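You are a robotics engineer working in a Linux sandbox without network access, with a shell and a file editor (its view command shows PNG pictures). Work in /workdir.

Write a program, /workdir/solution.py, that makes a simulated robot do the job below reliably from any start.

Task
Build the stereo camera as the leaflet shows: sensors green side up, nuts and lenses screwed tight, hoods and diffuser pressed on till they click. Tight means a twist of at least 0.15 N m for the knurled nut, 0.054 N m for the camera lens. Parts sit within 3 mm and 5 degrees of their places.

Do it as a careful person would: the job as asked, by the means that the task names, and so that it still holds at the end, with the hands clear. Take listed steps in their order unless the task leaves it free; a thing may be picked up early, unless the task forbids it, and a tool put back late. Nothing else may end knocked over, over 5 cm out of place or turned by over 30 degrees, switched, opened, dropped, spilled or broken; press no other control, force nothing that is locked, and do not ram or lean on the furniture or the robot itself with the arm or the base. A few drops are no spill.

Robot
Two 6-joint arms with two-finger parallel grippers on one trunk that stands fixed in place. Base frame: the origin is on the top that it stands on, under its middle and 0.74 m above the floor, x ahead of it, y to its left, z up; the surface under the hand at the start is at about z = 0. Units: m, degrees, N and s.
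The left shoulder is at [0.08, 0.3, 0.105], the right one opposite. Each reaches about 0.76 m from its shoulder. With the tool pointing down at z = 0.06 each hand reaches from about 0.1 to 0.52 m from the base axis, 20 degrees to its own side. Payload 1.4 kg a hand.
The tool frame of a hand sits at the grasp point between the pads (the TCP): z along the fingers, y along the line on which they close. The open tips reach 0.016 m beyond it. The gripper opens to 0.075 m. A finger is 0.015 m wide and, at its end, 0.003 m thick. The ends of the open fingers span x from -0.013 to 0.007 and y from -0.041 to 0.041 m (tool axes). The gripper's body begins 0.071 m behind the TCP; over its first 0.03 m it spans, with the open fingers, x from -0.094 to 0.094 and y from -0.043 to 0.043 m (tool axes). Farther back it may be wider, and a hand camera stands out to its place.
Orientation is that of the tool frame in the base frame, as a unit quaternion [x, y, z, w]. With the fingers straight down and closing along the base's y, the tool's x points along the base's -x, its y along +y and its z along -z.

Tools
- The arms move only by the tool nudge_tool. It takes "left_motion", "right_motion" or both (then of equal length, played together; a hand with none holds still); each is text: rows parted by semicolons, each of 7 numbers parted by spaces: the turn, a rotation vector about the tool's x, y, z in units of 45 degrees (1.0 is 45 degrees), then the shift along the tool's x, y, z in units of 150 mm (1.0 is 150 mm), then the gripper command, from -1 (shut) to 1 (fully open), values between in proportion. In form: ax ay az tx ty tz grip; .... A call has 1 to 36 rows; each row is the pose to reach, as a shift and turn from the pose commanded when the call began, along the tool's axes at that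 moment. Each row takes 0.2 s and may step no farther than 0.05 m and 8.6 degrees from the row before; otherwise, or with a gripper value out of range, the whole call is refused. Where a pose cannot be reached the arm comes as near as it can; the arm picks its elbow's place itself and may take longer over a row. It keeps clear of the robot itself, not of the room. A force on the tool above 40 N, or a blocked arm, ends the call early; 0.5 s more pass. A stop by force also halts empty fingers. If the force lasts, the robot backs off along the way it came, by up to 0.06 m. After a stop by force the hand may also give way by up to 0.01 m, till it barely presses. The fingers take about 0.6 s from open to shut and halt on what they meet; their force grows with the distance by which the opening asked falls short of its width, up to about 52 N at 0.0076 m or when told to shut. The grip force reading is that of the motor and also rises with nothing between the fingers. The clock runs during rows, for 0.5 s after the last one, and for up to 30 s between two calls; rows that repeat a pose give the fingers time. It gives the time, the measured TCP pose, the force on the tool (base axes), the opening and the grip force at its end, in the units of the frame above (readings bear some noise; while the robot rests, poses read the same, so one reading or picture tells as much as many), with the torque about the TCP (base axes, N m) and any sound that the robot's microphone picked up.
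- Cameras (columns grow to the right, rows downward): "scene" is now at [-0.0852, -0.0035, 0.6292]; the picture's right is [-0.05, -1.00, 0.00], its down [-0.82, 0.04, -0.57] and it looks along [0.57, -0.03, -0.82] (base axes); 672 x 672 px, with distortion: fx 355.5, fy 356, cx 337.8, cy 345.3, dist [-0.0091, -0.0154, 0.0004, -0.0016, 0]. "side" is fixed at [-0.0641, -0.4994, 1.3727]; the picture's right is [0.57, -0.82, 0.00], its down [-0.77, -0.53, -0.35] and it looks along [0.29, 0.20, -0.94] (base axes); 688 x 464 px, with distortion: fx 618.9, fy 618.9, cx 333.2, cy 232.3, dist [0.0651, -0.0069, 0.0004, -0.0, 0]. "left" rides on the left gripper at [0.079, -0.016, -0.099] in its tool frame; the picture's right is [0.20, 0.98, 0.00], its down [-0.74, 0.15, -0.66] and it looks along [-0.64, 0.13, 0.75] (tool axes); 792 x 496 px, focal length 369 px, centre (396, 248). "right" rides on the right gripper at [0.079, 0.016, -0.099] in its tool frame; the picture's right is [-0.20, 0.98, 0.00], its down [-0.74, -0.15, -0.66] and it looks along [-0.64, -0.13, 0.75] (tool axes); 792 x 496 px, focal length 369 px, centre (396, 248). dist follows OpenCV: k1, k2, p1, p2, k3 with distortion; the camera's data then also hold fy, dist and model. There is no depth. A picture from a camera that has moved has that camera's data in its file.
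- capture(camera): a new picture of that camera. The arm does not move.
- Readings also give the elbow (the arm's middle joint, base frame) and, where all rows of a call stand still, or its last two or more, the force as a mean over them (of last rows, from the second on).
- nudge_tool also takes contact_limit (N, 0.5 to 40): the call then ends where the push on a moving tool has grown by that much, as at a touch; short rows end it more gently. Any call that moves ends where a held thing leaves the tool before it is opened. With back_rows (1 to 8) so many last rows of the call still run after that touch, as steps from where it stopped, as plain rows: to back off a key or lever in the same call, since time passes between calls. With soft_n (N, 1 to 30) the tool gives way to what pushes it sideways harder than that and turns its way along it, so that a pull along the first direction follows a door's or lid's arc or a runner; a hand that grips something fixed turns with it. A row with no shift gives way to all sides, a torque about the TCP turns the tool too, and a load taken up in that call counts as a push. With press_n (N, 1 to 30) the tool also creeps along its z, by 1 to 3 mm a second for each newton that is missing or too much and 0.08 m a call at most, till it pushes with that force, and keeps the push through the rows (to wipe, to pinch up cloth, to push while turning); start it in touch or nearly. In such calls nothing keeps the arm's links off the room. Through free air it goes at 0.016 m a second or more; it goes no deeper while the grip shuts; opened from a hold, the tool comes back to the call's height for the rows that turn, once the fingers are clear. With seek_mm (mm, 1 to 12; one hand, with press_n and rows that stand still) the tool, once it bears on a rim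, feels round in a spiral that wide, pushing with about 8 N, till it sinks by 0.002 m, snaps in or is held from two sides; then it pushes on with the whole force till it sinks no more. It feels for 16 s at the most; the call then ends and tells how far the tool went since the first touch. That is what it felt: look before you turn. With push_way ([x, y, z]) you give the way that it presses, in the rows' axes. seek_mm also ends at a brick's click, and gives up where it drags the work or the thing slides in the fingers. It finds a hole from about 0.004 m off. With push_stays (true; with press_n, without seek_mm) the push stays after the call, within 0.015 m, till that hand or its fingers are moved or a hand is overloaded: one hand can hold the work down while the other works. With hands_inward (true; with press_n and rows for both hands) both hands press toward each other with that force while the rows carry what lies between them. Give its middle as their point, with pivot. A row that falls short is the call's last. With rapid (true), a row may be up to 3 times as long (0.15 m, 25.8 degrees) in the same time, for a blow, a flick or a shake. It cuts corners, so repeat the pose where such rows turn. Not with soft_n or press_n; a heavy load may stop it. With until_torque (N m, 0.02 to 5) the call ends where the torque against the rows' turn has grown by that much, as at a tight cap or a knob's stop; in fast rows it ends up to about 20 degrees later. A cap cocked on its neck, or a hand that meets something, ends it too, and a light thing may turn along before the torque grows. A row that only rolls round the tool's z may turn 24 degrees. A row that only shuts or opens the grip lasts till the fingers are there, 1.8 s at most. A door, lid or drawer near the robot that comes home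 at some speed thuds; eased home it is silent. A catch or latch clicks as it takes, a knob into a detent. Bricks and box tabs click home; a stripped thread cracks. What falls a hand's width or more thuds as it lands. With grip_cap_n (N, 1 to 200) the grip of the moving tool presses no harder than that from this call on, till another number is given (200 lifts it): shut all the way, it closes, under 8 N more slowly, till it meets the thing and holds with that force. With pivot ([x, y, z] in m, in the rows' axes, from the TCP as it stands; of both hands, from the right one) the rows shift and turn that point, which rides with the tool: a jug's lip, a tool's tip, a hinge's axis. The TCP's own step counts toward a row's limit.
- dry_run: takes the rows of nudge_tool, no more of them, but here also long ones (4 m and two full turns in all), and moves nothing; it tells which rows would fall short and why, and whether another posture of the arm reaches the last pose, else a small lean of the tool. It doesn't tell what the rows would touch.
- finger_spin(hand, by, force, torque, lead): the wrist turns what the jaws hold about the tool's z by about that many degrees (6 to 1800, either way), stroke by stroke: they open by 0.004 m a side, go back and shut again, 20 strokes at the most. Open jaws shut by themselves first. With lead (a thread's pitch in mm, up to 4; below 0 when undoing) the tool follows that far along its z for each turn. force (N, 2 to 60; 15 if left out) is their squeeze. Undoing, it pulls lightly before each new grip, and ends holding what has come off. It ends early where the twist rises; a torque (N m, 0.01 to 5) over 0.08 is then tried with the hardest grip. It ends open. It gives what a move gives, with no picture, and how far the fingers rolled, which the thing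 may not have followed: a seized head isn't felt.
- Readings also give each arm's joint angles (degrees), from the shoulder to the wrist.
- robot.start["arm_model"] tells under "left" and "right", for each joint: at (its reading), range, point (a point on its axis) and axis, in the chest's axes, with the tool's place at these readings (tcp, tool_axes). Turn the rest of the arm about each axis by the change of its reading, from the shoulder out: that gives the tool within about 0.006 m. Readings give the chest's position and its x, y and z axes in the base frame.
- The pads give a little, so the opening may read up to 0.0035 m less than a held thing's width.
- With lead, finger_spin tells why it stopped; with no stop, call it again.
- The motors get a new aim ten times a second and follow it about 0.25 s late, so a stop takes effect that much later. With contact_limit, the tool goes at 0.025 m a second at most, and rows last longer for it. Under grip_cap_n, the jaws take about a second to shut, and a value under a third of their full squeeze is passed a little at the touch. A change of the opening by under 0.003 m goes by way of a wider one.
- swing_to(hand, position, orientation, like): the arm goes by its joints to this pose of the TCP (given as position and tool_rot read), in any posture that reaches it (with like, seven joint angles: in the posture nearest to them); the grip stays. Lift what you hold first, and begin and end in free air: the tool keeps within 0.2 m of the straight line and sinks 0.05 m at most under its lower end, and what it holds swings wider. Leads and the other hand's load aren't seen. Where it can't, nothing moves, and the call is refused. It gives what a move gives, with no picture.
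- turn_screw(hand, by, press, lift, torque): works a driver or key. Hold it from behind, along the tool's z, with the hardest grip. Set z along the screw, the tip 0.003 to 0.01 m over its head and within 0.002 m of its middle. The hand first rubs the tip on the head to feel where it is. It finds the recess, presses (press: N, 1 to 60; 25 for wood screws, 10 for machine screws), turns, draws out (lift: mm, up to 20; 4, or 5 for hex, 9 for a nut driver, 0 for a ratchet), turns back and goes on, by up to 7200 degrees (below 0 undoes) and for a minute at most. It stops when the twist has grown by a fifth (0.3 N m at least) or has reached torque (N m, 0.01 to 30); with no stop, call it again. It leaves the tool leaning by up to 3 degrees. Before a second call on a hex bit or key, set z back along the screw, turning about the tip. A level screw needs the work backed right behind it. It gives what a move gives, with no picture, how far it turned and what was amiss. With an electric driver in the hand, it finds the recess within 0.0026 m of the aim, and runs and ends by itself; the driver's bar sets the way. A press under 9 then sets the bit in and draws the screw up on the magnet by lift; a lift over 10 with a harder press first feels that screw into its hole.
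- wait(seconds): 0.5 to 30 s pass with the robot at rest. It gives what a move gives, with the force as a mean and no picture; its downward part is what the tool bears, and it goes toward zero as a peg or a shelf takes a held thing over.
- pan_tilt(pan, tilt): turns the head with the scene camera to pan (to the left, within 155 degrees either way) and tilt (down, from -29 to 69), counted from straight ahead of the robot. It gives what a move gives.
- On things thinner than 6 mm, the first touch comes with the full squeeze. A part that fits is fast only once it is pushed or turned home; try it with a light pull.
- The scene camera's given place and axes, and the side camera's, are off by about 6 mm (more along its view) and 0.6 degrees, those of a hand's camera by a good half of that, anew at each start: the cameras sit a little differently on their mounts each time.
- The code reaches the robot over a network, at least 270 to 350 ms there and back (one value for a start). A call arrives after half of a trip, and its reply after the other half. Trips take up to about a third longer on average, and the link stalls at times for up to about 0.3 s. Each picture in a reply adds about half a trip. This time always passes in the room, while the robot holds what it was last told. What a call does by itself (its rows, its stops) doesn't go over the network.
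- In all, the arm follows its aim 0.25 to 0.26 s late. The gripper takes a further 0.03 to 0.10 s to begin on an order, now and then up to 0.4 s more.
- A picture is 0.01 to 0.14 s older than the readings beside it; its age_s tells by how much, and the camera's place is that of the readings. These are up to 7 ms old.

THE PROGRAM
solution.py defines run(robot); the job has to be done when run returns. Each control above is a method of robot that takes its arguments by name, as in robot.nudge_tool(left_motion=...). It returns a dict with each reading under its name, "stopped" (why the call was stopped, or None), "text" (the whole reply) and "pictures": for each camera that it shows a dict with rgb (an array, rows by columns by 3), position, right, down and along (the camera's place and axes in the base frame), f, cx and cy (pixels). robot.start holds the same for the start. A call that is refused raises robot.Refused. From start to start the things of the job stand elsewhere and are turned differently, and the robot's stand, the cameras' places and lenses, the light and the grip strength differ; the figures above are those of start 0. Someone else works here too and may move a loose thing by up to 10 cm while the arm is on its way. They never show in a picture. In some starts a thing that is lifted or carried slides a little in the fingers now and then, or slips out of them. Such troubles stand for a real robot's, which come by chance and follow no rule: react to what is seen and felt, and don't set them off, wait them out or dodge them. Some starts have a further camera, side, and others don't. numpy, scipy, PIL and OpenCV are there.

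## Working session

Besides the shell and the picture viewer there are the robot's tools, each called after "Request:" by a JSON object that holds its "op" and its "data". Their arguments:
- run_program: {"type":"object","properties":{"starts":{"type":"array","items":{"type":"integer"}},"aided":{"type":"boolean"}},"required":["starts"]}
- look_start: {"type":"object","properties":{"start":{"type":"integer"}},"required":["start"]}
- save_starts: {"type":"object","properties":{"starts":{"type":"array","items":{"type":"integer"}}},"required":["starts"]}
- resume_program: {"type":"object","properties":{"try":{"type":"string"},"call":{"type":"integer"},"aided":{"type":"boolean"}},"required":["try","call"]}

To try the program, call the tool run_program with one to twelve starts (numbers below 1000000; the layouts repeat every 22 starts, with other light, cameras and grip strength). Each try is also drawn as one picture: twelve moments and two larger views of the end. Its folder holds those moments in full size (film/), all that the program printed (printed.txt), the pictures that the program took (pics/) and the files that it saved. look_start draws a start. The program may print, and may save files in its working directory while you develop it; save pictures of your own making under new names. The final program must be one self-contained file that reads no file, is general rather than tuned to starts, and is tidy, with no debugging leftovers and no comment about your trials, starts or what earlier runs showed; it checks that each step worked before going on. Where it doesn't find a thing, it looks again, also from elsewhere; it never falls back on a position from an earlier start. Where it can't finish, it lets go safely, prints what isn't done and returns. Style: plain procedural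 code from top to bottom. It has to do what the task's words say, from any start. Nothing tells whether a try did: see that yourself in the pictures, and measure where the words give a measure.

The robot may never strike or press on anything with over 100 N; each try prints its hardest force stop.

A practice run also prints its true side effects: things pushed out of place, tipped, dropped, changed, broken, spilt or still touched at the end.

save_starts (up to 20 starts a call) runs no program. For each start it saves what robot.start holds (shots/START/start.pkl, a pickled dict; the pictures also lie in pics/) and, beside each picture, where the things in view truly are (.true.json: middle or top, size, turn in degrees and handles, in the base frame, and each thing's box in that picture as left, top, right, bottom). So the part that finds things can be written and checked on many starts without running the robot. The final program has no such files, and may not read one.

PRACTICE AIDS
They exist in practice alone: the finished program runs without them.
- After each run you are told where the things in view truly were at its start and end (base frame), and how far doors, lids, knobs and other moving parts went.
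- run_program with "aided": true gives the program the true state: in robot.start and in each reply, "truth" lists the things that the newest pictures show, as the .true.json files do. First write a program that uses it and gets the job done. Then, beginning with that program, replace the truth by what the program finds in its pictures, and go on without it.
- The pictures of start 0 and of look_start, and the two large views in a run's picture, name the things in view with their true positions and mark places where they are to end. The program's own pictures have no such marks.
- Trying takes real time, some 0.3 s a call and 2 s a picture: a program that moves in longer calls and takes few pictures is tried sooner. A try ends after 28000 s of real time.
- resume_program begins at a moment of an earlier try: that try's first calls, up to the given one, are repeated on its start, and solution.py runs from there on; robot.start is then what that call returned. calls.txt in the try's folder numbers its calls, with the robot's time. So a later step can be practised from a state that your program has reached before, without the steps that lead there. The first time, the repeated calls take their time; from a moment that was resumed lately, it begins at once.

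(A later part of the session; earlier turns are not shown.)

```bash
cd /workdir; cat src/i_plan.py; cat dev/wrap.py; cat dev/lg.sh
```

```text
# ---------------------------------------------------------------- planning grips

PITCHES = DEG * np.array([0, 12, -12, 18, -18, 24, -24, 30, -30, 35, -35, 45, 50, 54, 57])
RIGHTING = (-40, -45, 57, 62)  # pitches of the grips that take a part lying on its side and can stand it up
MOVING = (90, -90, 110, -110, 72, -72, -130, 148)  # of those that can only lay a toppled part on its side
ROOM = 12.0  # how much wider than a part the fingers open
TIP_CORNERS = np.array([(6.4, 0, 15.1), (5, 0, TIP), (-6.6, 0, 12.8)])


def grip_at(point, tip, yaw, pitch):
    """The tool's pose with its pads on either side of a point (x, y), and its lowest corner at the height tip."""
    T = tool_down(0, 0, 0, yaw, pitch)
    return pose(*point - apply(T, (0, 0, 10))[:2], tip - apply(T, TIP_CORNERS)[:, 2].min()) @ T


def turns_of(kind):
    return [pose(yaw=yaw) for yaw in np.arange(0, 2 * np.pi - 0.01, kind.period or 15 * DEG)]


def strain(space, arm, poses, hull):
    """How awkward it is for an arm to pass these poses; infinite if it cannot."""
    if any(slack(joints_for(arm.hand, T)) < -10 * DEG for T in poses):
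        return np.inf
    joints = [joints_at(arm, T) for T in poses]
    least = min(slack(q) for q in joints)
    if least < 2 * DEG or any(intrusion(space, arm, q, hull, tight=True) > 0 for q in joints):
        return np.inf
    hand = apply(poses[0], hull.points)
    crowding = sum(np.mean(hand[:, 2] < map_at(heights, hand)) for heights in (space.wide, space.unknown))
    failures = sum(np.exp(-np.sum(np.divide(apart(poses[0], T), spread) ** 2))
                   for other, T in space.failed if other is arm for spread in ((40, 25 * DEG), (10, 3 * DEG)))
    limits = max(0, 1 - least / (14 * DEG)) + max(0, 1.5 - self_gap(space, arm, joints[0], hull) / 6)
    return limits + 0.1 * joints[0][5] ** 2 + 6 * crowding + 2.5 * failures


def way_in(T, top):
    """The tool's poses for taking or leaving a part at T: there, farther out, and just clear of the height top."""
    clear = np.clip((top + 8 - apply(T, TIP_CORNERS)[:, 2].min()) / max(-T[2, 2], 0.3), 8, 45)
    return [T @ pose(z=-distance) for distance in (0, clear / 2, clear)]


def way_to(T, load):
    """way_in() for taking a part at T as load tells; the grip is raised a little where the table is in the way."""
    grip = T @ inverse(load.pose)
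    tips = np.vstack([TIP_CORNERS + (0, side * (load.width + ROOM + 5) / 2, 0) for side in (-1, 1)])
    return way_in(raised(grip, np.clip(0.8 - apply(grip, tips)[:, 2].min(), 0, 7)), heights_spanned(load.kind, T)[1])


def seat_of(world, step, place):
    works = known(world, world.work_kind)
    if not works:
        raise Setback("the work is not in sight")
    return works[0].spot.pose @ pose(place, 0, step.home)


def best_seat(world, space, arm, step, place, load):
    """The least strain with which a part can be built in as it is held, and its turn on the work."""
    seat, turns, hull = seat_of(world, step, place), turns_of(step.kind), hull_of(arm, load.width + ROOM)
    strains = np.array([strain(space, arm, [raised(seat @ turned @ inverse(load.pose), z) for z in (1, step.lift + 9)],
                               hull) for turned in turns])
    if step.fix == "screw":
        strains += sum(0.25 * np.isinf(np.roll(strains, k)) for k in range(1, 9))
    return strains.min(), turns[strains.argmin()]


def grips(world, step, pitch, rest, off=0.0):
    """Each arm with each way of holding a part that rests at a height. A flat hand has to grip it higher."""
    body = apply(grip_at(np.zeros(2), rest, 0, pitch), HAND_BODY)[:, 2].min()
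    tip = max(step.tip, 0.8 - rest, min(4 - body, step.kind.shape[0].z1 - 8))
    return [(arm, Record(kind=step.kind, width=width,
                         pose=inverse(grip_at(off * about(2, yaw * DEG)[:2, 0], tip, yaw * DEG, pitch))))
            for arm in world.arms.values() for yaw, width in step.holds]


def odd_grips(world, step, pitches):
    """Each arm with each way of holding a toppled part: round its body at these pitches, or else by its ends."""
    kind, body = step.kind, max(step.kind.shape[:4], key=lambda e: e.z1 - e.z0)
    ends = pose(0, 0, kind.height / 2) @ twist((0, 0, 0, np.pi / 2, 0, 0))
    holds = [(ends, 0, kind.height)] * (pitches is MOVING)
    for (yaw, width), pitch in itertools.product(step.holds, pitches):
        height = max(body.z1 - 8, 0.7 * body.z1) if abs(pitch) < 70 else (body.z0 + body.z1) / 2
        holds.append((pose(0, 0, height, yaw * DEG), pitch * DEG, width))
    return [(arm, Record(kind=kind, width=width, pose=inverse(centre @ tool_down(0, 0, 0, 0, pitch) @ pose(z=-10))))
            for arm in world.arms.values() for centre, pitch, width in holds]


def best_pick(space, arm, thing, load, cost, direct=False):
    """The least awkward of the plans for taking a thing so that it sits in the hand as load tells."""
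    hull, plans = hull_of(arm, load.width + ROOM), []
    for turned in turns_of(thing.kind):
        poses = way_to(thing.spot.pose @ turned, load)
        distance, angle = apart(tool_pose(arm), poses[0])
        effort = strain(space, arm, poses, hull) if abs(poses[0][2, 1]) < 0.6 else np.inf
        effort += min(distance, 200) / 600 + angle / 4 + 8 * abs(poses[0][2, 1])
        plans.append(Record(thing=thing, arm=arm, load=load, turned=turned, poses=poses, direct=direct,
                            cost=cost + effort))
    return min(plans, key=lambda plan: plan.cost)


def plan_pick(world, step, place):
    """Chooses thing, arm and grip. Unless the plan is direct, the part has to be set down for the seater."""
    things = known(world, step.kind)
    things = list(filter(astray, things))[:1] or things[:sum(other is step for other, _ in world.to_do)]
    spaces = [obstacles(world, thing, idle=True) for thing in things]
    seater, plans = None, []
    for pitch in PITCHES:
        leaning = max(pitch, -1.3 * pitch) / (12 * DEG)
        if seater and min(plan.cost for plan in plans) < leaning + 0.5:
            continue
        may_seat = abs(pitch) <= 24 * DEG or (seater is None and pitch <= 45 * DEG)
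        for thing, space in zip(things, spaces):
            T = thing.spot.pose
            for arm, load in grips(world, step, pitch, T[2, 3] if T[2, 2] > 0.9 else 0):
                seat = best_seat(world, space, arm, step, place, load)[0] if may_seat else np.inf
                if seat + leaning < (seater.cost if seater else np.inf):
                    seater = Record(arm=arm, cost=seat + leaning)
                plans.append(best_pick(space, arm, thing, load, min(seat, 6) + leaning, direct=seat < 8))
    if things[0].spot.pose[2, 2] < 0.5:
        plans += [best_pick(spaces[0], arm, things[0], load, cost)
                  for pitches, cost in ((RIGHTING, 9), (MOVING, 16)) for arm, load in odd_grips(world, step, pitches)]
    elif min(plan.cost for plan in plans) > 7.5:
        for pitch, off in itertools.product(np.arange(-35, 58, 3) * DEG, step.leeway * np.array([0, -1, 1])):
            plans += [best_pick(space, arm, thing, load, 6 + abs(pitch) / (24 * DEG) + 0.5 * (off != 0))
                      for thing, space in zip(things, spaces)
                      for arm, load in grips(world, step, pitch, thing.spot.pose[2, 3], off)]
    best = min(plans, key=lambda plan: plan.cost)
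    if best.cost == np.inf:
        for thing in things:
            give_up(world, thing)
        raise Setback(f"the {step.kind.name} is out of reach")
    if seater is None:
        raise Setback(f"the {step.kind.name}'s place is out of reach")
    world.seater = seater.arm
    return best


def lie_for(load):
    """The attitude in which a held part can be set down: upright, or else on its side."""
    up = -load.pose[2, :3]
    if up[2] > 0.4:
        return pose()
    up = np.r_[up[:2], 0] / length(up[:2])
    lie = frame([UP, np.cross(up, UP), up], 0)
    return raised(lie, -heights_spanned(load.kind, lie)[0])


def resting_grip(arm, load, lie):
    """The tool's pose that holds a part on the table in the attitude lie, or so near it that it falls into it."""
    grip, points = lie @ inverse(load.pose), hull_of(arm, load.width + ROOM).points
    for lean in np.arange(0, 13, 2) * DEG:
        T = grip @ twist((0, 0, 0, 0, -lean * np.sign(grip[2, 0]), 0))
        T = raised(T, -heights_spanned(load.kind, T @ load.pose)[0])
        if apply(T, points[points[:, 2] < -20])[:, 2].min() > 6:
            break
    return T


def can_right(world, space, kind, T):
    """Whether a part that lies on its side at T can be stood up."""
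    thing = Record(kind=kind, spot=Record(pose=levelled(kind, T)))
    return any(best_pick(space, arm, thing, load, 0).cost < 3
               for arm, load in odd_grips(world, world.to_do[0][0], RIGHTING[::2]))


def plan_drop(world, space, arm, load, lie):
    """The tool's poses for setting a load down on bare table in the attitude lie, where it can be taken as needed."""
    bare = (world.heights == 0) & (world.table > 0) & (space.tight == 0)
    room = CELL * cv2.distanceTransform(np.uint8(bare), cv2.DIST_L2, 3)
    spots = map_points(room > min(load.kind.radius + 15, 0.9 * room.max()), 10)
    own, seaters = (length(spots - arm_base(one.hand)[:2]) for one in (arm, world.seater or arm))
    awkward = (np.abs(seaters - 330) / 80 + np.abs(own - 360) / 200 + length(spots - arm.reading[:2, 3]) / 300
               + np.maximum(120 - spots[:, 0], 0) / 50 - np.minimum(map_at(room, spots), 80) / 25)
    hull, top = hull_of(arm, load.width + ROOM), heights_spanned(load.kind, lie)[1]
    grip, best = resting_grip(arm, load, lie), None
    for x, y in spots[np.argsort(awkward)[:450:3]]:
        places = [pose(x, y, 0, yaw) for yaw in np.arange(0, 360, 20) * DEG]
        ways = [way_in(raised(place @ grip, 2), top) for place in places]
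        strains = [strain(space, arm, poses, hull) for poses in ways]
        for k in np.argsort(strains):
            if strains[k] < 3:
                best = best or ways[k]
                if lie[2, 2] > 0.9 or can_right(world, space, load.kind, places[k] @ lie):
                    return ways[k]
    return best


def plan_strokes(world, space, step, place):
    """The arm, its grip, and the yaws from which and to which it can best turn a part in its seat."""
    seat, notch, best = seat_of(world, step, place), 10 * DEG, None
    for pitch in PITCHES[PITCHES < 46 * DEG]:
        for arm, load in grips(world, step, pitch, step.home):
            hull = hull_of(arm, load.width + ROOM)
            poses = [seat @ pose(yaw=k * notch) @ inverse(load.pose) for k in range(36)]
            free = [strain(space, arm, [T, raised(T, 12)], hull) < 3 for T in poses]
            for first in np.flatnonzero(free):
                count = (free[first:] + free[:first] + [False]).index(False) - 1
                worth = min(count, 18) - abs(pitch) / (4 * DEG) + (apart(tool_pose(arm), seat)[0] < 120)
                if count >= 3 and (best is None or worth > best.worth):
                    best = Record(arm=arm, load=load, worth=worth, start=(first + count) * notch, span=count * notch)
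        if best and best.worth >= 15 - abs(pitch) / (4 * DEG):
            break
    if best is None:
        raise Setback(f"the {step.kind.name} is out of reach for turning")
    return best
"""logging wrapper round core (development only)"""
import os
os.environ['OMP_NUM_THREADS']=os.environ['OPENBLAS_NUM_THREADS']='1'
from dv import *
import re,resource,core,gzip,traceback,glob,json
cv2.setNumThreads(1)
G=Record(setbacks=0,most=8,R=None,w=None,depth=0,stop=None)
def P(*a): print(f'[{G.R.n} {G.R.t:.0f}s]'+' '*G.depth,*a)
def f1(x): return '('+' '.join(f'{v:.1f}' for v in np.ravel(x))+')'
def hook(name,before=None,after=None):
    f=getattr(core,name)
    def g(*a,**k):
        if before: before(*a,**k)
        r=f(*a,**k)
        if after: after(r,*a,**k)
        return r
    setattr(core,name,g)
def ck(w,tag):
    r=w.robot; w.robot=None
    with gzip.open(f'w{G.R.n}.pkl.gz','wb',1) as f: pickle.dump(w,f)
    w.robot=r
def restore(path,robot):
    w=pickle.load(gzip.open(path,'rb')); w.robot=robot; by={s.kind.name:s for s in core.STEPS}; w.to_do=[(by[s.kind.name],p) for s,p in w.to_do]
    vars(w).setdefault("missed",[]); vars(w).setdefault("clicked",False)
    for a in w.arms.values(): vars(a).setdefault('aim_is_exact',False)
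    for a in [w.head,*w.arms.values()]: vars(a).setdefault('tone',None)
    for a in w.arms.values():
        if a.load: vars(a.load).setdefault('upside_down',False)
    for t in w.things:
        if t.kind.name!='back plate': t.kind=core.KINDS[t.kind.name]
    return w
def things(w):
    out=[]
    for t in w.things:
        d=[(length((T-t.spot.pose)[:2,3]),k.name) for k,T in G.true]; e,nm=min(d) if d else (0,'')
        out.append(f"{t.kind.name.split()[-1][:4]}{t.trust*100:.0f}"+(f':{e:.0f}' if nm==t.kind.name and e<40 else f'@{t.spot.pose[0,3]:.0f},{t.spot.pose[1,3]:.0f}'))
    return ' '.join(out)
def tr(w,name):
    if not G.R.truth: return ''
    return ' '.join(f"T{f1(np.array(t['centre'])*1000)}y{t['yaw']:.0f}t{t['tilt']}" for t in tlist(G.R.truth) if NAMES.get(t['name'])==name)
def install():
    def b_build(w,step,place):
        G.w=w; G.collect=False; w.true=G.true
        if G.flip and step.kind.name=='hood':
            G.flip=False; t=core.known(w,step.kind)[0]; t.spot=Record(pose=t.spot.pose@twist((0,0,36,np.pi,0,0))); P('FLIP')
        ck(w,'')
        if G.stop and G.stop(w): raise SystemExit
        P('=====',step.kind.name,place,f'cpu{time.process_time():.0f}',time.strftime('%H:%M'))
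    hook('build_in',b_build)
    hook('look_round',None,lambda r,w,*a: P('round',things(w)))
    hook('survey',None,lambda r,w: P('surveyed',len(w.things),'of',len(G.true),things(w)))
    hook('map_room',None,lambda r,w,v: P('room wall',f'{np.arctan2(-w.solids[1][0,1],-w.solids[1][0,0])/DEG:.0f} {w.solids[1][0,3]:.0f}','leaflet',f1(w.leaflet[:2,3]),f'{yaw_of(w.leaflet)/DEG:.0f}'))
    hook('calibrate_arm',None,lambda r,w,a: P('calibrated',a.hand,f1(a.error[:10]/DEG),f1(a.error[10:13]),'mount',f1((a.mount-a.given_mount)[:3,3]),'misfit',f1(np.percentile(core.calibrate(w),[50,90,100]))))
    hook('observe',None,lambda r,w,v,**k: v.shot.owner.hand and P(' observe',v.shot.owner.hand,r,sum(t.shot is v.shot for t in w.things),'of',len(w.things)))
    hook('plan_pick',None,lambda p,w,s,pl: P(' plan',p.arm.hand,f'pitch {pitch_of(p.poses[0]):.0f} q6 {core.joints_at(p.arm,p.poses[0])[5]/DEG:.0f} w{p.load.width} cost {p.cost:.1f}',p.direct,f1(p.poses[0][:3,3]),f'trust {p.thing.trust:.2f}'))
    hook('take_up',None,lambda r,w,a,l,*p: P(' picked',f'open {a.opening:.1f} su {a.load.support:.2f}',f1(v6(inverse(l.pose)@a.load.pose))))
    def b_load(a,v): G.lp=a.load.pose
    def a_load(r,a,v):
        d=v6(inverse(G.lp)@a.load.pose)
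        if abs(d).max()>.9 or G.fit[1]<.7: P('  load',f1(d),f'su {G.fit[1]:.2f}')
    hook('find_load',b_load,a_load)
    def a_fit(r,v,shape,T,sigma,others=(),**k):
        G.fit=r; G.sus=G.sus+[r[1]]; caller=sys._getframe(2).f_code.co_name
        if v.shot.owner.hand and r[1]>.4:
            pickle.dump(dict(n=G.lastcap,caller=caller,shape=shape,T0=T,T=r[0],su=r[1],others=list(others),pose=v.pose,tool=v.tool,opening=v.opening,built=17-len(G.w.to_do) if G.w else 0),G.fits); G.fits.flush()
    hook('fit_shape',None,a_fit); G.sus=[]
    def b_work(w,v,o=()): G.sus=[]; k=core.known(w,w.work_kind); G.g=k[0].spot.pose if k else None
    def a_work(r,w,v,o=()):
        G.work=r; G.view=v
        if not G.quiet or max(G.sus)<.65: P('  work',f1(v6(inverse(G.g)@r)),f'su {max(G.sus):.2f}')
        G.sus=[]
    hook('find_work',b_work,a_work)
    G.quiet=False
    def state(a,seat): return f1(v6(inverse(seat)@core.tool_pose(a)@a.load.pose))+' F'+f1(a.force)
    def a_line(r,w,a,s,p): G.seat=r[0]; G.lift=s.lift; P('  lined',state(a,r[0]),f'sag {r[1]:.1f}')
    hook('line_up',None,a_line)
    hook('lower',None,lambda r,w,a,seat,h,st: h<G.lift and P(f'  lower {h:.1f}',state(a,G.seat),'aim',f1((inverse(G.seat)@seat)[:2,3])))
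    hook('set_down',lambda *a: P(' set down'))
    hook('search',lambda w,k: P(' search',k.name))
    def b_seen(*a): G.quiet=True
    def a_seen(r,w,a,s,p,h): G.quiet=False; P(f'  seen z {r[1]:.2f} su {max(G.sus):.2f}')
    hook('seen_in_seat',b_seen,a_seen)
    hook('plan_strokes',lambda w,*a: ck(w,''),lambda p,*a: P(' strokes',p.arm.hand,f'pitch {pitch_of(inverse(p.load.pose)):.0f} span {p.span/DEG:.0f}'))
    hook('stroke',None,lambda r,w,a,*x: P('   stroke',f'{r[0]/DEG:.0f}',r[1],'M',a.torque,f'open {a.opening:.1f}'))
    def b_held(*a): G.quiet=True
    def a_held(r,w,v,s,p,T):
        G.quiet=False; off=(inverse(G.work@pose(p,0,s.home+s.stop))@T)[:3,3]; ray=G.work[:3,:3].T@(T-G.view.pose)[:3,3]; ray/=length(ray)
        P('  held',r,f1(off),f'along {off@ray:.1f} across {length(np.cross(off,ray)):.1f}')
    hook('in_seat',b_held,a_held)
    hook('take_aim',None,lambda r,w,a,T: sys._getframe(2).f_code.co_name=='slide_home' and P('  felt',state(a,G.seat)))
    def show(T): return f1(T[:3,3])+f' tilt {np.arccos(np.clip(T[2,2],-1,1))/DEG:.0f}'
    hook('find_stray',None,lambda r,w,v,k,p: P('  stray',k.name,r and show(r.spot.pose)+f' {r.trust:.2f}',tr(w,k.name)))
    def a_shown(r,*a): G.shown=r
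    hook('edges_shown',None,a_shown)
    hook('holds_up',None,lambda r,w,v,t: P('  holds',r,f'{G.shown:.2f}',show(t.spot.pose)))
    hook('give_up',lambda w,t: t.trust>.6 and P('  gone',t.kind.name,show(t.spot.pose),f'{t.trust:.2f}'))
    def b_mark(w,*a): G.setbacks=0
    hook('mark_built',b_mark)
    if G.drops is not None:
        screw=core.screw_in
        core.screw_in=lambda w,s,p: s.kind.name=='nut' or screw(w,s,p)
    hook('recover',lambda w,n: ck(w,''))
    init=core.Setback.__init__
    def new(s,*a):
        G.setbacks+=.25 if isinstance(s,core.NoWay) else 1
        if G.setbacks>G.most: P('too many setbacks'); raise SystemExit
        init(s,*a); G.quiet=False; P('SETBACK',*a,[f.name for f in traceback.extract_stack()[:-1] if f.name!='g'][-5:])
    core.Setback.__init__=new
def pitch_of(T): return np.arccos(min(1,-T[2,2]))/DEG*(1 if T[2,0]<=1e-6 else -1)
def moved(r):
    if G.w is None or not G.w.to_do: return
    for t in tlist(r['truth']):
        c=np.array(t['centre'])*1000; seen=G.places.setdefault(t['name'],[]); d=[length(c-p) for p in seen]
        if d and min(d)<5: continue
        if NAMES.get(t['name'])==G.w.to_do[0][0].kind.name and min(length(c-a.reading[:3,3]) for a in G.w.arms.values())<45: continue
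        if len(seen)>=(1 if t['name'] not in NAMES else sum(len(s.places) for s in STEPS if s.kind.name==NAMES[t['name']]) or 1): P('  MOVED',t['name'],f1(c),'tilt',t.get('tilt'),'from',f1(seen[int(np.argmin(d))]))
        seen.append(c)
def force_drop(kw):
    w=G.w
    if not G.drops or w is None or not any(a.load for a in w.arms.values()) or 17-len(w.to_do) not in G.drops: return False
    a=[a for a in w.arms.values() if a.load][0]; key=a.hand+'_motion'; stack=[f.name for f in traceback.extract_stack()]; mode,u=G.drops[17-len(w.to_do)]
    if key not in kw or 'line_up' not in stack and 'find_way_in' not in stack: return False
    rows=kw[key].split(';')
    if mode<2 and ('travel' not in stack or 'rise' in stack or 'park' in stack or len(rows)<3): return False
    if mode==2 and 'find_way_in' not in stack: return False
    if mode==0: rows=rows[:max(3,int(len(rows)*(.3+.7*u)))]
    grip=(a.load.width+5)/37.5-1; rows=rows+[rows[-1]]*(mode>0); rows[-1]=' '.join(rows[-1].split()[:6]+[f'{grip:.3f}'])
    if mode==0: rows[-2]=' '.join(rows[-2].split()[:6]+[f'{grip:.3f}'])
    kw[key]=';'.join(rows[-36:]); a.grip=grip; del G.drops[17-len(w.to_do)]; P('DROP mode',mode); return True
class Log(Rec):
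    def __getattr__(s,k):
        f=getattr(s.r,k)
        def g(**kw):
            dropped=k=='nudge_tool' and force_drop(kw)
            r=f(**kw); s.n+=1; s.last=r
            if dropped: r=dict(r,stopped='(test) the held thing left the tool')
            if k=='dry_run':
                if 'fall short' in r['text']: P('   dry',re.sub(r'(, \d+)+','..',r['text'])[:150])
                return r
            s.t=r.get('time',s.t)
            if r.get('truth'):
                s.truth=r['truth']; moved(r)
                if G.collect:
                    for t in tlist(s.truth):
                        if t['name'] in NAMES and not any(length((tpose(t)[1]-T)[:2,3])<5 for k_,T in G.true): G.true.append(tpose(t))
            extra={a:b for a,b in r.items() if a not in s.start and a not in('taken','stops so far') and 'allow a turn' not in a and a not in('truth','pictures') and 'mean force' not in a and not a.startswith('stop')}
            if (r.get('stopped') or extra) and 'seek_mm' not in kw or 'gave up' in str(r.get('stopped')): P('   !!',k,str(r.get('stopped'))[:110],str(extra)[:200])
            if k=='nudge_tool' and 'until_torque' not in kw and kw.get('left_motion',kw.get('right_motion')).count(';')==2 and sys._getframe(3).f_code.co_name in('stroke',):
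                h='left' if 'left_motion' in kw else 'right'; P('   twist',r[h+'_wrist_torque'],r[h+'_opening'])
            if 'left_opening' in r: G.op=[r['left_opening'],r['right_opening']]
            if k=='capture': G.lastcap=s.n; G.caps.write(json.dumps([s.n,kw['camera'],*G.op])+'\n'); G.caps.flush()
            return r
        return g
def main(robot,resume=None,stop=None,body=None,drops=None,flip=False):
    G.flip=flip
    G.drops=drops; G.places={}
    tofile(); R=G.R=Log(robot); G.true=[]; G.collect=not resume; G.op=[robot.start['left_opening'],robot.start['right_opening']]; G.stop=stop; G.caps=open('caps.txt','w'); G.fits=open('fits.pkl','wb'); install()
    try:
        if resume:
            R.n=int(resume.split('/w')[-1].split('.')[0]); w=restore(resume,R); core.note(w,robot.start)
            if body: return body(w)
            core.new_world=lambda r: w; w.surveyed=True
        core.run(R)
    except SystemExit: pass
    except BaseException: traceback.print_exc(file=sys.stdout)
    P('end',f'cpu{time.process_time():.0f}')
#!/bin/bash
# lg.sh RUN FROM TO : compact log
awk -v a=$2 -v b=$3 '{n=substr($1,2)+0} /^\[/ && n>=a && n<=b' /workdir/runs/$1/out.txt | grep -vE "${4:-NOPE}|  work |stroke|twist|=====|observe" | sed -E "s/ [0-9]+s\]/]/; s/ +/ /g; s/\['.*'(\w+)', '(\w+)'\]/<\1 \2>/; s/ F\([^)]*\)//; s/([0-9])\.0\b/\1/g" | cut -c1-${5:-150}
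```

```bash
cd /workdir; dev/lg.sh 039_start115 880 1440 'lower [0-9]' 170 | head -120
```

```text
[880] seen z 0.29 su 0.86
[886] seen z -0.27 su 0.86
[889] !! nudge_tool stopped in row 3 (right hand): the torque grew by the amount asked; the commanded pose is now the measured one {}
[896] seen z -0.27 su 0.90
[896] plan right pitch 0 q6 50 w42.8 cost 1.3 True (160.2 -199.1 29.5) trust 0.84
[897] MOVED camera lens (397 -157 54) tilt 0 from (396 -159 84)
[902] plan right pitch 0 q6 50 w42.8 cost 0.9 True (160.2 -199 29.5) trust 0.90
[915] picked open 41.3 su 1.00 (-0.6 0.1 -0.1 -0 -0.1 -0.1)
[921] lined (0.8 -0.9 31.9 0.1 -0.2 0.3) sag 0
[925] lower -4 (0 1.6 3.6 0.6 -0 -0.1) aim (0 0.6)
[926] lower -8 (0.6 1.5 3.3 0.5 0.1 -0.2) aim (0 0.6)
[927] lower -12 (-0.1 1.7 3.4 0.6 0.2 -0.2) aim (0 0.6)
[928] lower -17 (-0.6 1.7 3.4 1.3 0.3 -0.2) aim (0 0.6)
[929] lower -24 (-0.9 1.7 3.4 2 0.4 -0.1) aim (0 0.6)
[930] lower -1 (-0.6 0.3 3.2 0.8 0.5 -0.2) aim (0 0.6)
[930] SETBACK the hood did not click <insert press_home>
[937] lined (0.7 0 34.1 -0.2 0 0.1) sag 0
[941] lower -4 (0.5 -1.7 3.1 -0.4 -0.1 0.1) aim (0.3 -1)
[942] lower -8 (1.5 -1.5 2.9 -0.4 0.2 0.1) aim (0.3 -1)
[943] lower -12 (0.4 -1.7 2.8 -0.6 0.3 -0.1) aim (0.3 -1)
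[944] lower -17 (0.4 -1.7 2.8 -1.2 0.3 -0.1) aim (0.3 -1)
[945] lower -24 (0.3 -1.8 2.8 -1.7 0.6 0.1) aim (0.3 -1)
[946] lower -1 (1 -1.6 3.2 -0.7 0.4 -0.1) aim (0.3 -1)
[946] SETBACK the hood did not click <insert press_home>
[946] set down
[962] round diff80@684,-167 plat87:8 hood89:10 hood100@181,11
[962] plan right pitch 50 q6 -22 w42.8 cost 16.7 False (175.6 5.2 24.3) trust 1.00
[965] holds True 0.98 (181.9 11.1 36.4) tilt 179
[965] plan right pitch 49 q6 -17 w42.8 cost 16.2 False (176.9 5.3 24.8) trust 1.00
[977] picked open 41.3 su 1.00 (2.1 0.2 1 0.3 -0.4 0.2)
[977] set down
[984] plan left pitch 45 q6 43 w42.8 cost 9.8 False (134.3 73.5 28.5) trust 1.00
[991] holds True 0.95 (158 48.5 20.7) tilt 90
[991] plan left pitch 45 q6 44 w42.8 cost 9.2 False (131.2 71.1 27.9) trust 1.00
[1003] picked open 41.6 su 0.86 (0.1 0.3 1.4 0.4 2.1 0.1)
[1003] set down
[1010] plan right pitch 0 q6 -52 w42.8 cost 1.7 True (179.3 8.7 29.5) trust 1.00
[1015] plan right pitch 0 q6 -51 w42.8 cost 1.1 True (180.9 7.1 29.5) trust 1.00
[1027] picked open 41.6 su 0.99 (-1.4 0.1 -0.7 0.2 0.2 -0.1)
[1033] lined (0.6 0.6 32.1 -0.2 0.2 -0) sag 0.3
[1036] lower -4 (0.1 0.9 -0.2 0.1 -0.3 0.1) aim (0.2 0)
[1037] lower -8 (0.5 0.4 -0.2 0.2 -0.5 -0) aim (0.2 0)
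[1038] lower -12 (-0 1 -0.5 0.2 -0.5 0.1) aim (0.2 0)
[1039] lower -17 (-0 0.9 -0.5 0.3 -0.5 -0) aim (0.2 0)
[1040] lower -24 (0.2 0.4 -0.8 0.8 -1.5 -0) aim (0.2 0)
[1041] lower -1 (-0.4 1.1 1.1 0.3 -0.4 0.1) aim (0.2 0)
[1041] SETBACK the hood did not click <insert press_home>
[1041] set down
[1044] MOVED lens hood (181 7 37) tilt 180 from (319 -61 111)
[1051] MOVED lens hood (181 7 18) tilt 180 from (181 7 37)
[1057] round diff80@684,-167 plat87:8 hood89:10 hood100@180,12
[1057] plan right pitch 50 q6 -23 w42.8 cost 16.7 False (174.5 6.2 24.3) trust 1.00
[1060] holds True 0.98 (181.1 12.3 36.5) tilt 179
[1060] plan right pitch 49 q6 -20 w42.8 cost 16.2 False (175.7 6.6 24.9) trust 1.00
[1075] picked open 40.8 su 1.00 (3.3 0.2 1.2 0.3 -0.2 0.1)
[1075] set down
[1082] plan left pitch -28 q6 -81 w42.8 cost 11.6 False (90.1 80.3 30.3) trust 1.00
[1084] MOVED lens hood (104 72 22) tilt 90 from (181 7 18)
[1085] dry left hand would fall short: row 36 (row 36: the arm would meet the robot's body; short by 0.009 m and 0 degrees; no clear posture reaches the last p
[1085] SETBACK no free way was found <go_over travel>
[1085] plan left pitch 47 q6 88 w42.8 cost 12.2 False (88.5 82.8 28.3) trust 1.00
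[1088] holds True 0.94 (119.3 70 21.1) tilt 90
[1088] plan left pitch 46 q6 89 w42.8 cost 11.6 False (87 83.7 28.2) trust 1.00
[1102] picked open 41.8 su 0.83 (1.6 1.5 0.7 2.9 -0.4 0.5)
[1102] set down
[1109] plan left pitch 0 q6 59 w42.8 cost 1.6 True (181.1 11.7 29.5) trust 1.00
[1112] plan left pitch 0 q6 60 w42.8 cost 1.3 True (181.8 7.3 29.5) trust 1.00
[1125] picked open 40.8 su 0.95 (0.2 -0.1 0.8 0 0.1 -0.1)
[1131] lined (0.4 -1.5 33.4 -0.1 0 -0) sag 0
[1134] lower -4 (-0.9 0.3 3.9 0.4 0.3 -0) aim (-0.2 -0.5)
[1135] lower -8 (-0.7 0.4 3.7 0.7 0.4 -0) aim (-0.2 -0.5)
[1136] lower -12 (-1 0.3 3.4 0.8 0.6 -0) aim (-0.2 -0.5)
[1137] lower -17 (-1.2 0 3.2 1.1 0.9 -0) aim (-0.2 -0.5)
[1138] lower -24 (-1.3 0 2.8 1.4 1.3 -0) aim (-0.2 -0.5)
[1139] lower -1 (-0.5 -2.3 4.3 0.4 0.8 -0) aim (-0.2 -0.5)
[1139] SETBACK the hood did not click <insert press_home>
[1139] set down
[1155] round diff80@684,-168 plat87:8 hood89:10 hood100@179,9
[1155] plan left pitch 50 q6 22 w42.8 cost 16.7 False (174.3 15.4 24.3) trust 1.00
[1158] holds True 0.93 (180.1 10.6 35.2) tilt 179
[1158] plan left pitch 49 q6 12 w42.8 cost 16.2 False (176.3 17.4 23.6) trust 1.00
[1170] picked open 41.6 su 1.00 (1.8 -0.1 -1.9 0.2 -0.6 -0.1)
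[1170] set down
[1177] plan left pitch 45 q6 -93 w42.8 cost 9.8 False (206.2 31 28.5) trust 1.00
[1179] MOVED lens hood (196 12 22) tilt 90 from (181 7 18)
[1180] holds True 0.96 (183.2 5.1 23.7) tilt 90
[1180] plan left pitch 45 q6 -90 w42.8 cost 9.4 False (209 28.9 30.6) trust 1.00
[1193] picked open 40.8 su 0.90 (-0.9 1.9 0.5 3.5 0.5 0.2)
[1193] set down
[1196] load (-0.6 -1.2 0.1 -2.1 1.2 -0) su 0.90
[1200] plan right pitch 0 q6 -51 w42.8 cost 1.7 True (182.4 9.3 29.5) trust 1.00
[1202] MOVED lens hood (184 2 18) tilt 180 from (181 7 18)
[1204] MOVED lens hood (174 11 18) tilt 179 from (181 7 18)
[1205] MOVED lens hood (129 45 18) tilt 180 from (104 72 22)
[1205] gone hood (182.4 9.3 0) tilt 0 1.00
[1205] plan right pitch 12 q6 10 w42.8 cost 1.9 True (531.3 -389.9 30.2) trust 0.89
[1207] MOVED lens hood (121 51 18) tilt 180 from (129 45 18)
[1208] plan right pitch 12 q6 10 w42.8 cost 1.7 True (531.5 -389.6 30.2) trust 0.93
[1220] picked open 41.3 su 0.96 (0.1 -0 -0.6 -0.1 0.1 -0.1)
[1222] MOVED lens hood (320 -66 108) tilt 1 from (319 -61 111)
[1226] lined (0.4 0.1 36 0.1 0.1 0.4) sag 0
[1232] !! nudge_tool None {'heard': 'snap'}
[1232] lower -4 (-0.5 -0.4 0.1 0 -0.1 -0.3) aim (-0.2 0.2)
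[1233] lower -1 (-0.4 0.1 0.3 0 -0.1 -0.1) aim (-0.2 0.2)
[1236] seen z 0.43 su 1.00
[1236] plan right pitch 0 q6 11 w42.8 cost 2.9 True (128.8 49.1 29.5) trust 0.63
[1239] MOVED lens hood (318 -65 60) tilt 0 from (320 -66 108)
[1240] plan right pitch 0 q6 10 w42.8 cost 1.1 True (121 55.3 29.5) trust 0.91
[1243] plan right pitch 0 q6 10 w42.8 cost 1.1 True (120.8 55.4 29.5) trust 0.94
[1255] picked open 41 su 0.97 (-0.4 0.2 -3 0.3 0.1 0)
[1257] MOVED lens hood (396 -153 108) tilt 180 from (320 -66 108)
[1261] lined (1.2 -0.2 31.6 0.2 0.5 -0) sag 0
[1265] lower -4 (0.5 -1.3 4.3 -0.6 -0.1 -0) aim (0.8 -0.1)
[1266] lower -8 (0.2 -1.3 4.1 -0.8 -0 -0) aim (0.8 -0.1)
[1267] lower -12 (0.9 -1.2 4.2 -0.9 -0.1 0.1) aim (0.8 -0.1)
[1268] lower -17 (0.7 -1.3 4 -1.3 -0.1 0.1) aim (0.8 -0.1)
[1269] lower -24 (0.6 -1.3 4.2 -2 0.1 0.1) aim (0.8 -0.1)
[1270] lower -1 (-0.7 -0 4.4 -1.1 0.2 -0) aim (0.8 -0.1)
[1270] SETBACK the hood did not click <insert press_home>
[1277] lined (1.2 0.3 32 -0.2 -0.5 -0) sag 0
```

```bash
cd /workdir; dev/lg.sh 039_start115 1271 1440 'NOPE' 150 | head -70; ls runs/039_start115 | head -30
```

```text
[1277] lined (1.2 0.3 32 -0.2 -0.5 -0) sag 0
[1279] lower 21 (0.2 0.9 21.3 0.1 -0.4 -0) aim (0 0)
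[1280] lower -4 (0.1 0.1 -0.4 0.2 -0.2 -0) aim (0.5 0.7)
[1281] lower -8 (0.1 0.1 -0.4 0.3 -0.2 -0) aim (0.5 0.7)
[1282] lower -12 (-0.3 0 -0.5 0.6 0 0) aim (0.5 0.7)
[1283] lower -17 (-0.2 0.1 -0.5 0.7 0.3 0) aim (0.5 0.7)
[1284] lower -24 (-0.7 -0 -0.6 1 0.6 0.2) aim (0.5 0.7)
[1285] lower -1 (-0.8 -0.1 0.4 0.3 0.6 0) aim (0.5 0.7)
[1285] SETBACK the hood did not click <insert press_home>
[1285] set down
[1288] MOVED lens hood (396 -315 41) tilt 180 from (527 -397 18)
[1301] round diff80@683,-168 plat87:8 hood100@401,-309
[1301] plan right pitch 50 q6 -28 w42.8 cost 16.4 False (394.4 -305 24.3) trust 1.00
[1304] holds True 0.98 (402 -307.9 36.3) tilt 179
[1304] plan right pitch 49 q6 -19 w42.8 cost 16.2 False (394.7 -305.1 24.7) trust 1.00
[1316] picked open 40.8 su 1.00 (0.7 0.2 -1.2 0.3 -0.9 -0)
[1316] set down
[1318] MOVED lens hood (372 -374 41) tilt 92 from (396 -315 41)
[1323] plan right pitch -28 q6 -65 w42.8 cost 10.2 False (375.8 -380 30.3) trust 1.00
[1325] MOVED lens hood (375 -373 22) tilt 90 from (372 -374 41)
[1326] holds True 0.97 (381.9 -348.6 24.9) tilt 89
[1326] plan right pitch -27 q6 -65 w42.8 cost 9.4 False (376 -380.7 34.1) trust 1.00
[1340] picked open 40.8 su 0.99 (0.7 0.1 1.6 -0.1 -0.8 0.1)
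[1340] set down
[1347] plan right pitch 0 q6 -4 w42.8 cost 1.4 True (379 -389.3 29.5) trust 1.00
[1349] MOVED lens hood (377 -397 18) tilt 0 from (375 -373 22)
[1350] plan right pitch 0 q6 -4 w42.8 cost 1.1 True (381.4 -391 29.5) trust 1.00
[1361] picked open 40.8 su 1.00 (-0.9 0.1 -1.4 -0 0.2 -0.1)
[1363] MOVED lens hood (396 -160 107) tilt 3 from (396 -153 108)
[1367] lined (1.8 -0.3 35.9 -0.1 -0 0.3) sag 0.4
[1370] lower 21 (1.2 -0.4 21.3 -0.2 -0 -0.2) aim (0 0)
[1371] !! nudge_tool None {'heard': 'snap'}
[1371] lower -4 (-0.3 0.1 1.5 -0 -0 -0.1) aim (1.1 -0.6)
[1372] lower -1 (-0.2 -0.5 1.4 -0 -0 -0.2) aim (1.1 -0.6)
[1375] MOVED lens hood (396 -156 60) tilt 0 from (396 -160 107)
[1375] seen z 0.88 su 0.99
[1375] plan right pitch 43 q6 -0 w24.2 cost 8.3 False (676.7 -168.9 18.4) trust 0.80
[1380] plan right pitch 43 q6 -0 w24.2 cost 7.9 False (676.9 -169.4 18.4) trust 0.88
[1393] picked open 23.2 su 0.75 (0 0 -1.3 -0.2 -0.4 -0.2)
[1393] set down
[1396] load (0.2 0.2 0.5 -0.3 -2.5 -0) su 0.83
[1400] plan right pitch 0 q6 2 w24.2 cost 1 True (402.3 -310.3 18.5) trust 1.00
[1403] plan right pitch 0 q6 2 w24.2 cost 0.7 True (402.5 -310 18.5) trust 1.00
[1414] picked open 23.2 su 0.94 (0 -0.1 -2.1 -0.7 -0.2 0.1)
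[1418] load (-0.6 0.2 1 0.1 0 -0) su 1.00
[1420] lined (1.2 0.3 13.6 0.5 -0.1 -0.1) sag 0
[1425] lower 0 (0.1 0.6 2.2 -0.1 0.1 -0) aim (0 0)
[1426] !! nudge_tool None {'heard': 'snap'}
[1426] lower -4 (0.4 0.7 1.3 0 -0.2 -0) aim (0.1 0.6)
[1427] lower -1 (0.5 0.6 1.4 0 -0.2 -0) aim (0.1 0.6)
[1430] seen z 1.30 su 0.97
[1434] end cpu167
calls.txt
caps.txt
film
film.png
fits.pkl
out.txt
pics
printed.txt
solution.py
w1041.pkl.gz
w1057.pkl.gz
w108.pkl.gz
w1085.pkl.gz
w1139.pkl.gz
w1155.pkl.gz
w1236.pkl.gz
w1270.pkl.gz
w1285.pkl.gz
w1301.pkl.gz
w1375.pkl.gz
w165.pkl.gz
w198.pkl.gz
w231.pkl.gz
w265.pkl.gz
w299.pkl.gz
w332.pkl.gz
w366.pkl.gz
w403.pkl.gz
w434.pkl.gz
w465.pkl.gz
```

```bash
cd /workdir; for d in runs/03[79]_start*; do echo -n "$(basename $d): "; awk '/===== hood/{h=1} /===== diff/{h=0} h && /lower -4.0/{split($0,a,"[()]"); split(a[2],b," "); printf "%s(%s,%s) ", b[3],b[1],b[2]} h && /snap/{printf "SNAP "} h && /SETBACK the hood did not/{printf "NO "}' $d/out.txt; echo; done
```

```text
037_start100: 
037_start101: -0.0(0.1,0.2) NO 0.3(-1.7,0.0) NO 0.2(-0.5,-0.7) NO 0.5(0.3,0.2) NO 0.4(-0.8,-0.2) NO 3.4(-0.6,0.4) SNAP 0.2(-0.9,-0.5) NO 0.2(-1.2,0.6) NO 0.6(-0.3,-0.4) NO 0.2(-0.4,-0.3) NO -0.5(0.6,-1.4) NO 0.6(0.4,-0.9) NO 4.4(-0.0,1.2) NO 0.3(0.2,-0.6) NO 0.3(-0.4,-0.2) 
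037_start102: 
037_start103: 
037_start104: SNAP 0.3(1.1,-1.3) SNAP 0.7(1.0,0.1) 
037_start105: SNAP 0.4(0.0,-1.3) SNAP 0.5(-0.6,0.8) 
037_start106: SNAP 34.5(-3.7,-0.7) 34.5(-3.7,-0.2) 34.2(-2.6,-4.9) 34.6(-0.4,-1.6) 34.4(-4.8,-2.5) 34.6(0.4,-6.2) 34.6(-2.6,-0.5) 34.6(-5.5,0.6) 34.6(-3.3,-0.9) 34.3(-7.5,1.6) 34.4(-4.7,-2.6) 34.4(-4.4,1.3) 34.2(-8.2,-0.2) 34.6(-3.1,-2.6) 
037_start107: 
037_start108: 
037_start109: 
037_start110: 
037_start111: 
039_start112: SNAP -0.3(0.6,-0.5) 2.6(-1.4,-0.3) SNAP 
039_start113: SNAP 0.3(0.6,-0.6) SNAP 0.0(0.0,-0.0) 
039_start114: SNAP 0.5(-0.2,-0.4) SNAP 0.9(-0.2,0.0) 
039_start115: 3.6(0.0,1.6) NO 3.1(0.5,-1.7) NO -0.2(0.1,0.9) NO 3.9(-0.9,0.3) NO SNAP 0.1(-0.5,-0.4) 4.3(0.5,-1.3) NO -0.4(0.1,0.1) NO SNAP 1.5(-0.3,0.1) 
039_start116: 4.2(0.4,1.0) NO 3.3(1.4,0.3) NO -0.1(0.7,0.3) SNAP SNAP 0.2(-0.9,-0.5) 
039_start117: 4.0(1.6,0.8) SNAP SNAP 0.4(-0.1,0.6) 
039_start118: 1.3(0.3,0.0) SNAP SNAP 0.9(-1.3,-0.2) 
039_start120: 3.6(1.3,0.4) SNAP SNAP -0.6(-0.4,0.3) 
039_start121: 0.3(-0.1,-0.5) SNAP SNAP -0.3(0.2,-0.5) 
039_start129: SNAP 1.0(0.3,0.3) SNAP -0.4(0.8,-0.2) 
039_start130: 3.7(2.7,0.5) NO 5.2(0.5,-1.1) 4.9(2.4,0.5) 5.3(-1.0,-0.7) 5.2(2.7,-2.7) 5.2(-0.8,1.4) 5.5(1.1,-3.6) 5.1(2.8,-0.5) 5.3(1.9,-1.1) 5.2(2.1,-3.5) 5.3(1.7,0.5) 5.2(-0.3,-3.3) 5.2(3.4,-2.2) SNAP 1.4(0.5,1.4) 
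039_start133: 0.8(0.1,-0.1) SNAP 3.0(-1.3,0.1) SNAP 
```

```bash
cd /workdir; dev/lg.sh 039_start130 835 1100 'lower [0-9-]' 150 | head -75
```

```text
[835] MOVED camera lens (338 -281 54) tilt 0 from (338 -283 84)
[840] holds True 1.00 (450.5 -394.5 37.6) tilt 179
[840] plan right pitch 50 q6 19 w42.8 cost 16.3 False (443 -396 25.9) trust 0.85
[852] picked open 41.8 su 1.00 (0.9 0.1 -1.5 0.2 -0.3 0.1)
[852] set down
[859] plan right pitch -28 q6 -68 w42.8 cost 10.2 False (151.8 -640.7 30.3) trust 1.00
[862] gone hood (182.5 -629.5 21.4) tilt 90 1.00
[862] holds False 0.47 (182.5 -629.5 21.4) tilt 90
[862] stray hood None T(221 -518 18)y-167t0
[862] plan right pitch 0 q6 -8 w42.8 cost 2.6 True (216.4 -522.6 29.5) trust 0.72
[865] plan right pitch 0 q6 -8 w42.8 cost 0.3 True (216.5 -522.1 29.5) trust 0.95
[876] picked open 40.9 su 0.99 (-0.1 -0.1 -0.5 -0.5 -0.8 0)
[882] lined (0.9 -0.4 34.3 -0.1 0.1 -0.2) sag 0
[890] SETBACK the hood did not click <insert press_home>
[897] lined (1.8 0.2 32.8 0.2 0.5 0.1) sag 0
[917] felt (2.1 -0.9 6.2 -1.1 -0.2 0.2)
[928] !! nudge_tool None {'heard': 'snap'}
[932] seen z 0.49 su 0.99
[932] search hood
[934] MOVED lens hood (328 -162 60) tilt 0 from (329 -164 107)
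[937] stray hood None T(328 -162 60)y-27t0
[940] stray hood (172.3 -659 34.2) tilt 114 0.55 T(328 -162 60)y-27t0
[943] holds False 0.40 (172.3 -659 34.2) tilt 114
[943] stray hood None T(328 -162 60)y-27t0
[946] stray hood None T(328 -162 60)y-27t0
[948] SETBACK there is no place to look from <look_near look_at>
[948] SETBACK there is no place to look from <look_near look_at>
[948] SETBACK there is no place to look from <look_near look_at>
[958] round diff80@304,-620 plat94:2 hold37@-35,23
[971] plan right pitch 0 q6 21 w42.8 cost 0.8 True (173.5 -651.2 29.5) trust 0.39
[975] plan right pitch 0 q6 21 w42.8 cost 0.3 True (172.8 -646.8 29.5) trust 0.56
[979] SETBACK the hood is not clear from close by <build_in pick>
[988] round diff85@304,-618 plat94:2 hold37@-35,23 hood36@173,-647
[988] plan right pitch 0 q6 -33 w42.8 cost 0.9 True (172.8 -646.7 29.5) trust 0.36
[991] plan right pitch 0 q6 -32 w42.8 cost 0.3 True (166.9 -647.9 29.5) trust 0.53
[994] plan right pitch 0 q6 -32 w42.8 cost 0.3 True (167 -648.1 29.5) trust 0.53
[998] SETBACK the hood is not clear from close by <build_in pick>
[1007] round diff85@304,-618 plat94:2 hold37@-35,23 hood33@167,-648
[1007] plan right pitch 0 q6 63 w42.8 cost 1.1 True (167 -648 29.5) trust 0.33
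[1010] plan right pitch 0 q6 63 w42.8 cost 0.5 True (167.8 -647.2 29.5) trust 0.58
[1014] SETBACK the hood is not clear from close by <build_in pick>
[1023] round diff85@304,-617 plat94:1 hold37@-35,23 hood38@168,-647
[1023] plan right pitch 0 q6 -74 w42.8 cost 1.3 True (167.9 -647.1 29.5) trust 0.38
[1026] plan right pitch 0 q6 -74 w42.8 cost 0.6 True (167.7 -647.5 29.5) trust 0.63
[1030] SETBACK the hood is not clear from close by <build_in pick>
[1039] round diff85@304,-617 plat94:1 hold37@-35,23 hood43@168,-648
[1039] plan right pitch 0 q6 92 w42.8 cost 1.7 True (167.6 -647.6 29.5) trust 0.43
[1042] plan right pitch 0 q6 92 w42.8 cost 1.1 True (168.7 -647.1 29.5) trust 0.61
[1046] SETBACK the hood is not clear from close by <build_in pick>
[1055] round diff88@304,-617 plat94:1 hold37@-35,23 hood41@169,-647
[1055] plan right pitch 0 q6 -6 w42.8 cost 2 True (168.5 -647.1 29.5) trust 0.41
[1058] plan right pitch 0 q6 -5 w42.8 cost 1.4 True (168.1 -647.6 29.5) trust 0.52
[1062] SETBACK the hood is not clear from close by <build_in pick>
[1071] round diff93@304,-617 plat94:1 hold37@-35,23 hood32@168,-648
[1071] plan right pitch 0 q6 -104 w42.8 cost 2.2 True (168 -647.6 29.5) trust 0.32
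[1074] plan right pitch 0 q6 -104 w42.8 cost 1.3 True (167.8 -647.8 29.5) trust 0.56
[1078] SETBACK the hood is not clear from close by <build_in pick>
[1087] round diff93@304,-617 plat94:1 hold37@-35,23 hood36@168,-648
[1087] plan right pitch 0 q6 35 w42.8 cost 3.2 True (167.7 -647.8 29.5) trust 0.36
[1090] plan right pitch 0 q6 35 w42.8 cost 2.7 True (168.4 -647.4 29.5) trust 0.55
[1094] too many setbacks
[1094] end cpu119
```

```bash
cd /workdir; dev/lg.sh 039_start121 280 345 'lower [0-9-]' 230 | head -40; cat dev/t_p.py | head -30
```

```text
[283] plan left pitch 0 q6 60 w34 cost 0.9 True (500.4 464.6 27.5) trust 0.83
[289] !! nudge_tool None {'left hand out of reach, approached as far as the arm can': 'row 1 (row 1: joint 4 at its end (1 is at the shoulder); short by 0.016 m and 5 degrees)'}
[290] !! nudge_tool None {'left hand out of reach, approached as far as the arm can': 'row 1 (row 1: joint 4 at its end (1 is at the shoulder); short by 0.019 m and 6 degrees)'}
[291] !! nudge_tool None {'left hand out of reach, approached as far as the arm can': 'row 1 (row 1: joint 4 at its end (1 is at the shoulder); short by 0.02 m and 7 degrees)'}
[292] MOVED blue projector (488 449 23) tilt 0 from (504 451 23)
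[299] SETBACK the fingers did not shut on the projector as they should <pick take_up>
[300] !! nudge_tool None {'left hand out of reach, approached as far as the arm can': 'row 4 (row 4: joint 4 at its end (1 is at the shoulder); short by 0.008 m and 0 degrees)'}
[300] SETBACK the arm was stopped on its way <rise follow>
[301] MOVED blue projector (482 444 23) tilt 0 from (488 449 23)
[301] !! nudge_tool None {'left hand out of reach, approached as far as the arm can': 'row 1 (row 1: joint 4 at its end (1 is at the shoulder); short by 0.007 m and 0 degrees)'}
[301] SETBACK the arm was stopped on its way <rise follow>
[302] !! nudge_tool None {'left hand out of reach, approached as far as the arm can': 'row 1 (row 1: joint 4 at its end (1 is at the shoulder); short by 0.007 m and 0 degrees)'}
[302] SETBACK the arm was stopped on its way <rise follow>
[303] !! nudge_tool None {'left hand out of reach, approached as far as the arm can': 'row 1 (row 1: joint 4 at its end (1 is at the shoulder); short by 0.007 m and 0 degrees)'}
[303] SETBACK the arm was stopped on its way <rise follow>
[304] !! nudge_tool None {'left hand out of reach, approached as far as the arm can': 'row 1 (row 1: joint 4 at its end (1 is at the shoulder); short by 0.007 m and 0 degrees)'}
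[304] SETBACK the arm was stopped on its way <rise follow>
[314] round nut91:11 nut86:8 diff89@427,111 hood79@445,17 hood73:11 lens78:6 lens86:6 spac88:6 spac84:8 plat93:9 plat86:7 proj67:26
[314] plan left pitch 0 q6 -22 w34 cost 1.2 True (478.7 456.3 27.5) trust 0.67
[317] plan left pitch 0 q6 -23 w34 cost 0.7 True (480.2 455.2 27.5) trust 0.83
[332] picked open 33.1 su 0.85 (-1 0 0.6 0.1 0 0.1)
[334] MOVED blue projector (333 260 46) tilt 1 from (482 444 23)
[338] lined (1.7 -0.3 7.9 0.3 -0.4 -0) sag 0.5
[345] load (0.5 0.2 0.2 0.3 -1 0.2) su 0.83
[345] held True (-0.3 -0.6 0.8) along -0.5 across 0.9
"""t_p.py RUN n... : sheet of the pictures taken at (or last before) these calls"""
from off import *
ims=[]
for a in sys.argv[1:]:
    if '_' in a: run=a; caps=[json.loads(l)[0] for l in open(f'/workdir/runs/{run}/caps.txt')]; continue
    n=max(c for c in caps if c<=int(a)); im=cv2.imread(pic_file(run,n))[:,:,::-1].copy()
    im=cv2.resize(im,(int(im.shape[1]*420/im.shape[0]),420)); cv2.putText(im,str(n),(5,20),0,.7,(255,255,0),2); ims.append(im)
rows=[[]]
for im in ims:
    if sum(i.shape[1] for i in rows[-1])+im.shape[1]>1700: rows.append([])
    rows[-1].append(im)
rows=[np.hstack(r) for r in rows]; W=max(r.shape[1] for r in rows)
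cv2.imwrite('/workdir/view/c.png',np.vstack([np.pad(r,((0,0),(0,W-r.shape[1]),(0,0))) for r in rows])[:,:,::-1])
```

```bash
cd /workdir/dev; python t_p.py 039_start130 862 940 943 975 979 1010; sed -n '284,293p' ../runs/039_start121/calls.txt | cut -c1-330
```

```text
284 450.0 s dry_run
285 451.4 s nudge_tool
286 452.7 s nudge_tool
287 453.0 s capture
288 454.4 s nudge_tool
289 455.4 s nudge_tool
290 456.4 s nudge_tool
291 457.3 s nudge_tool
292 459.8 s nudge_tool
293 461.2 s nudge_tool
```

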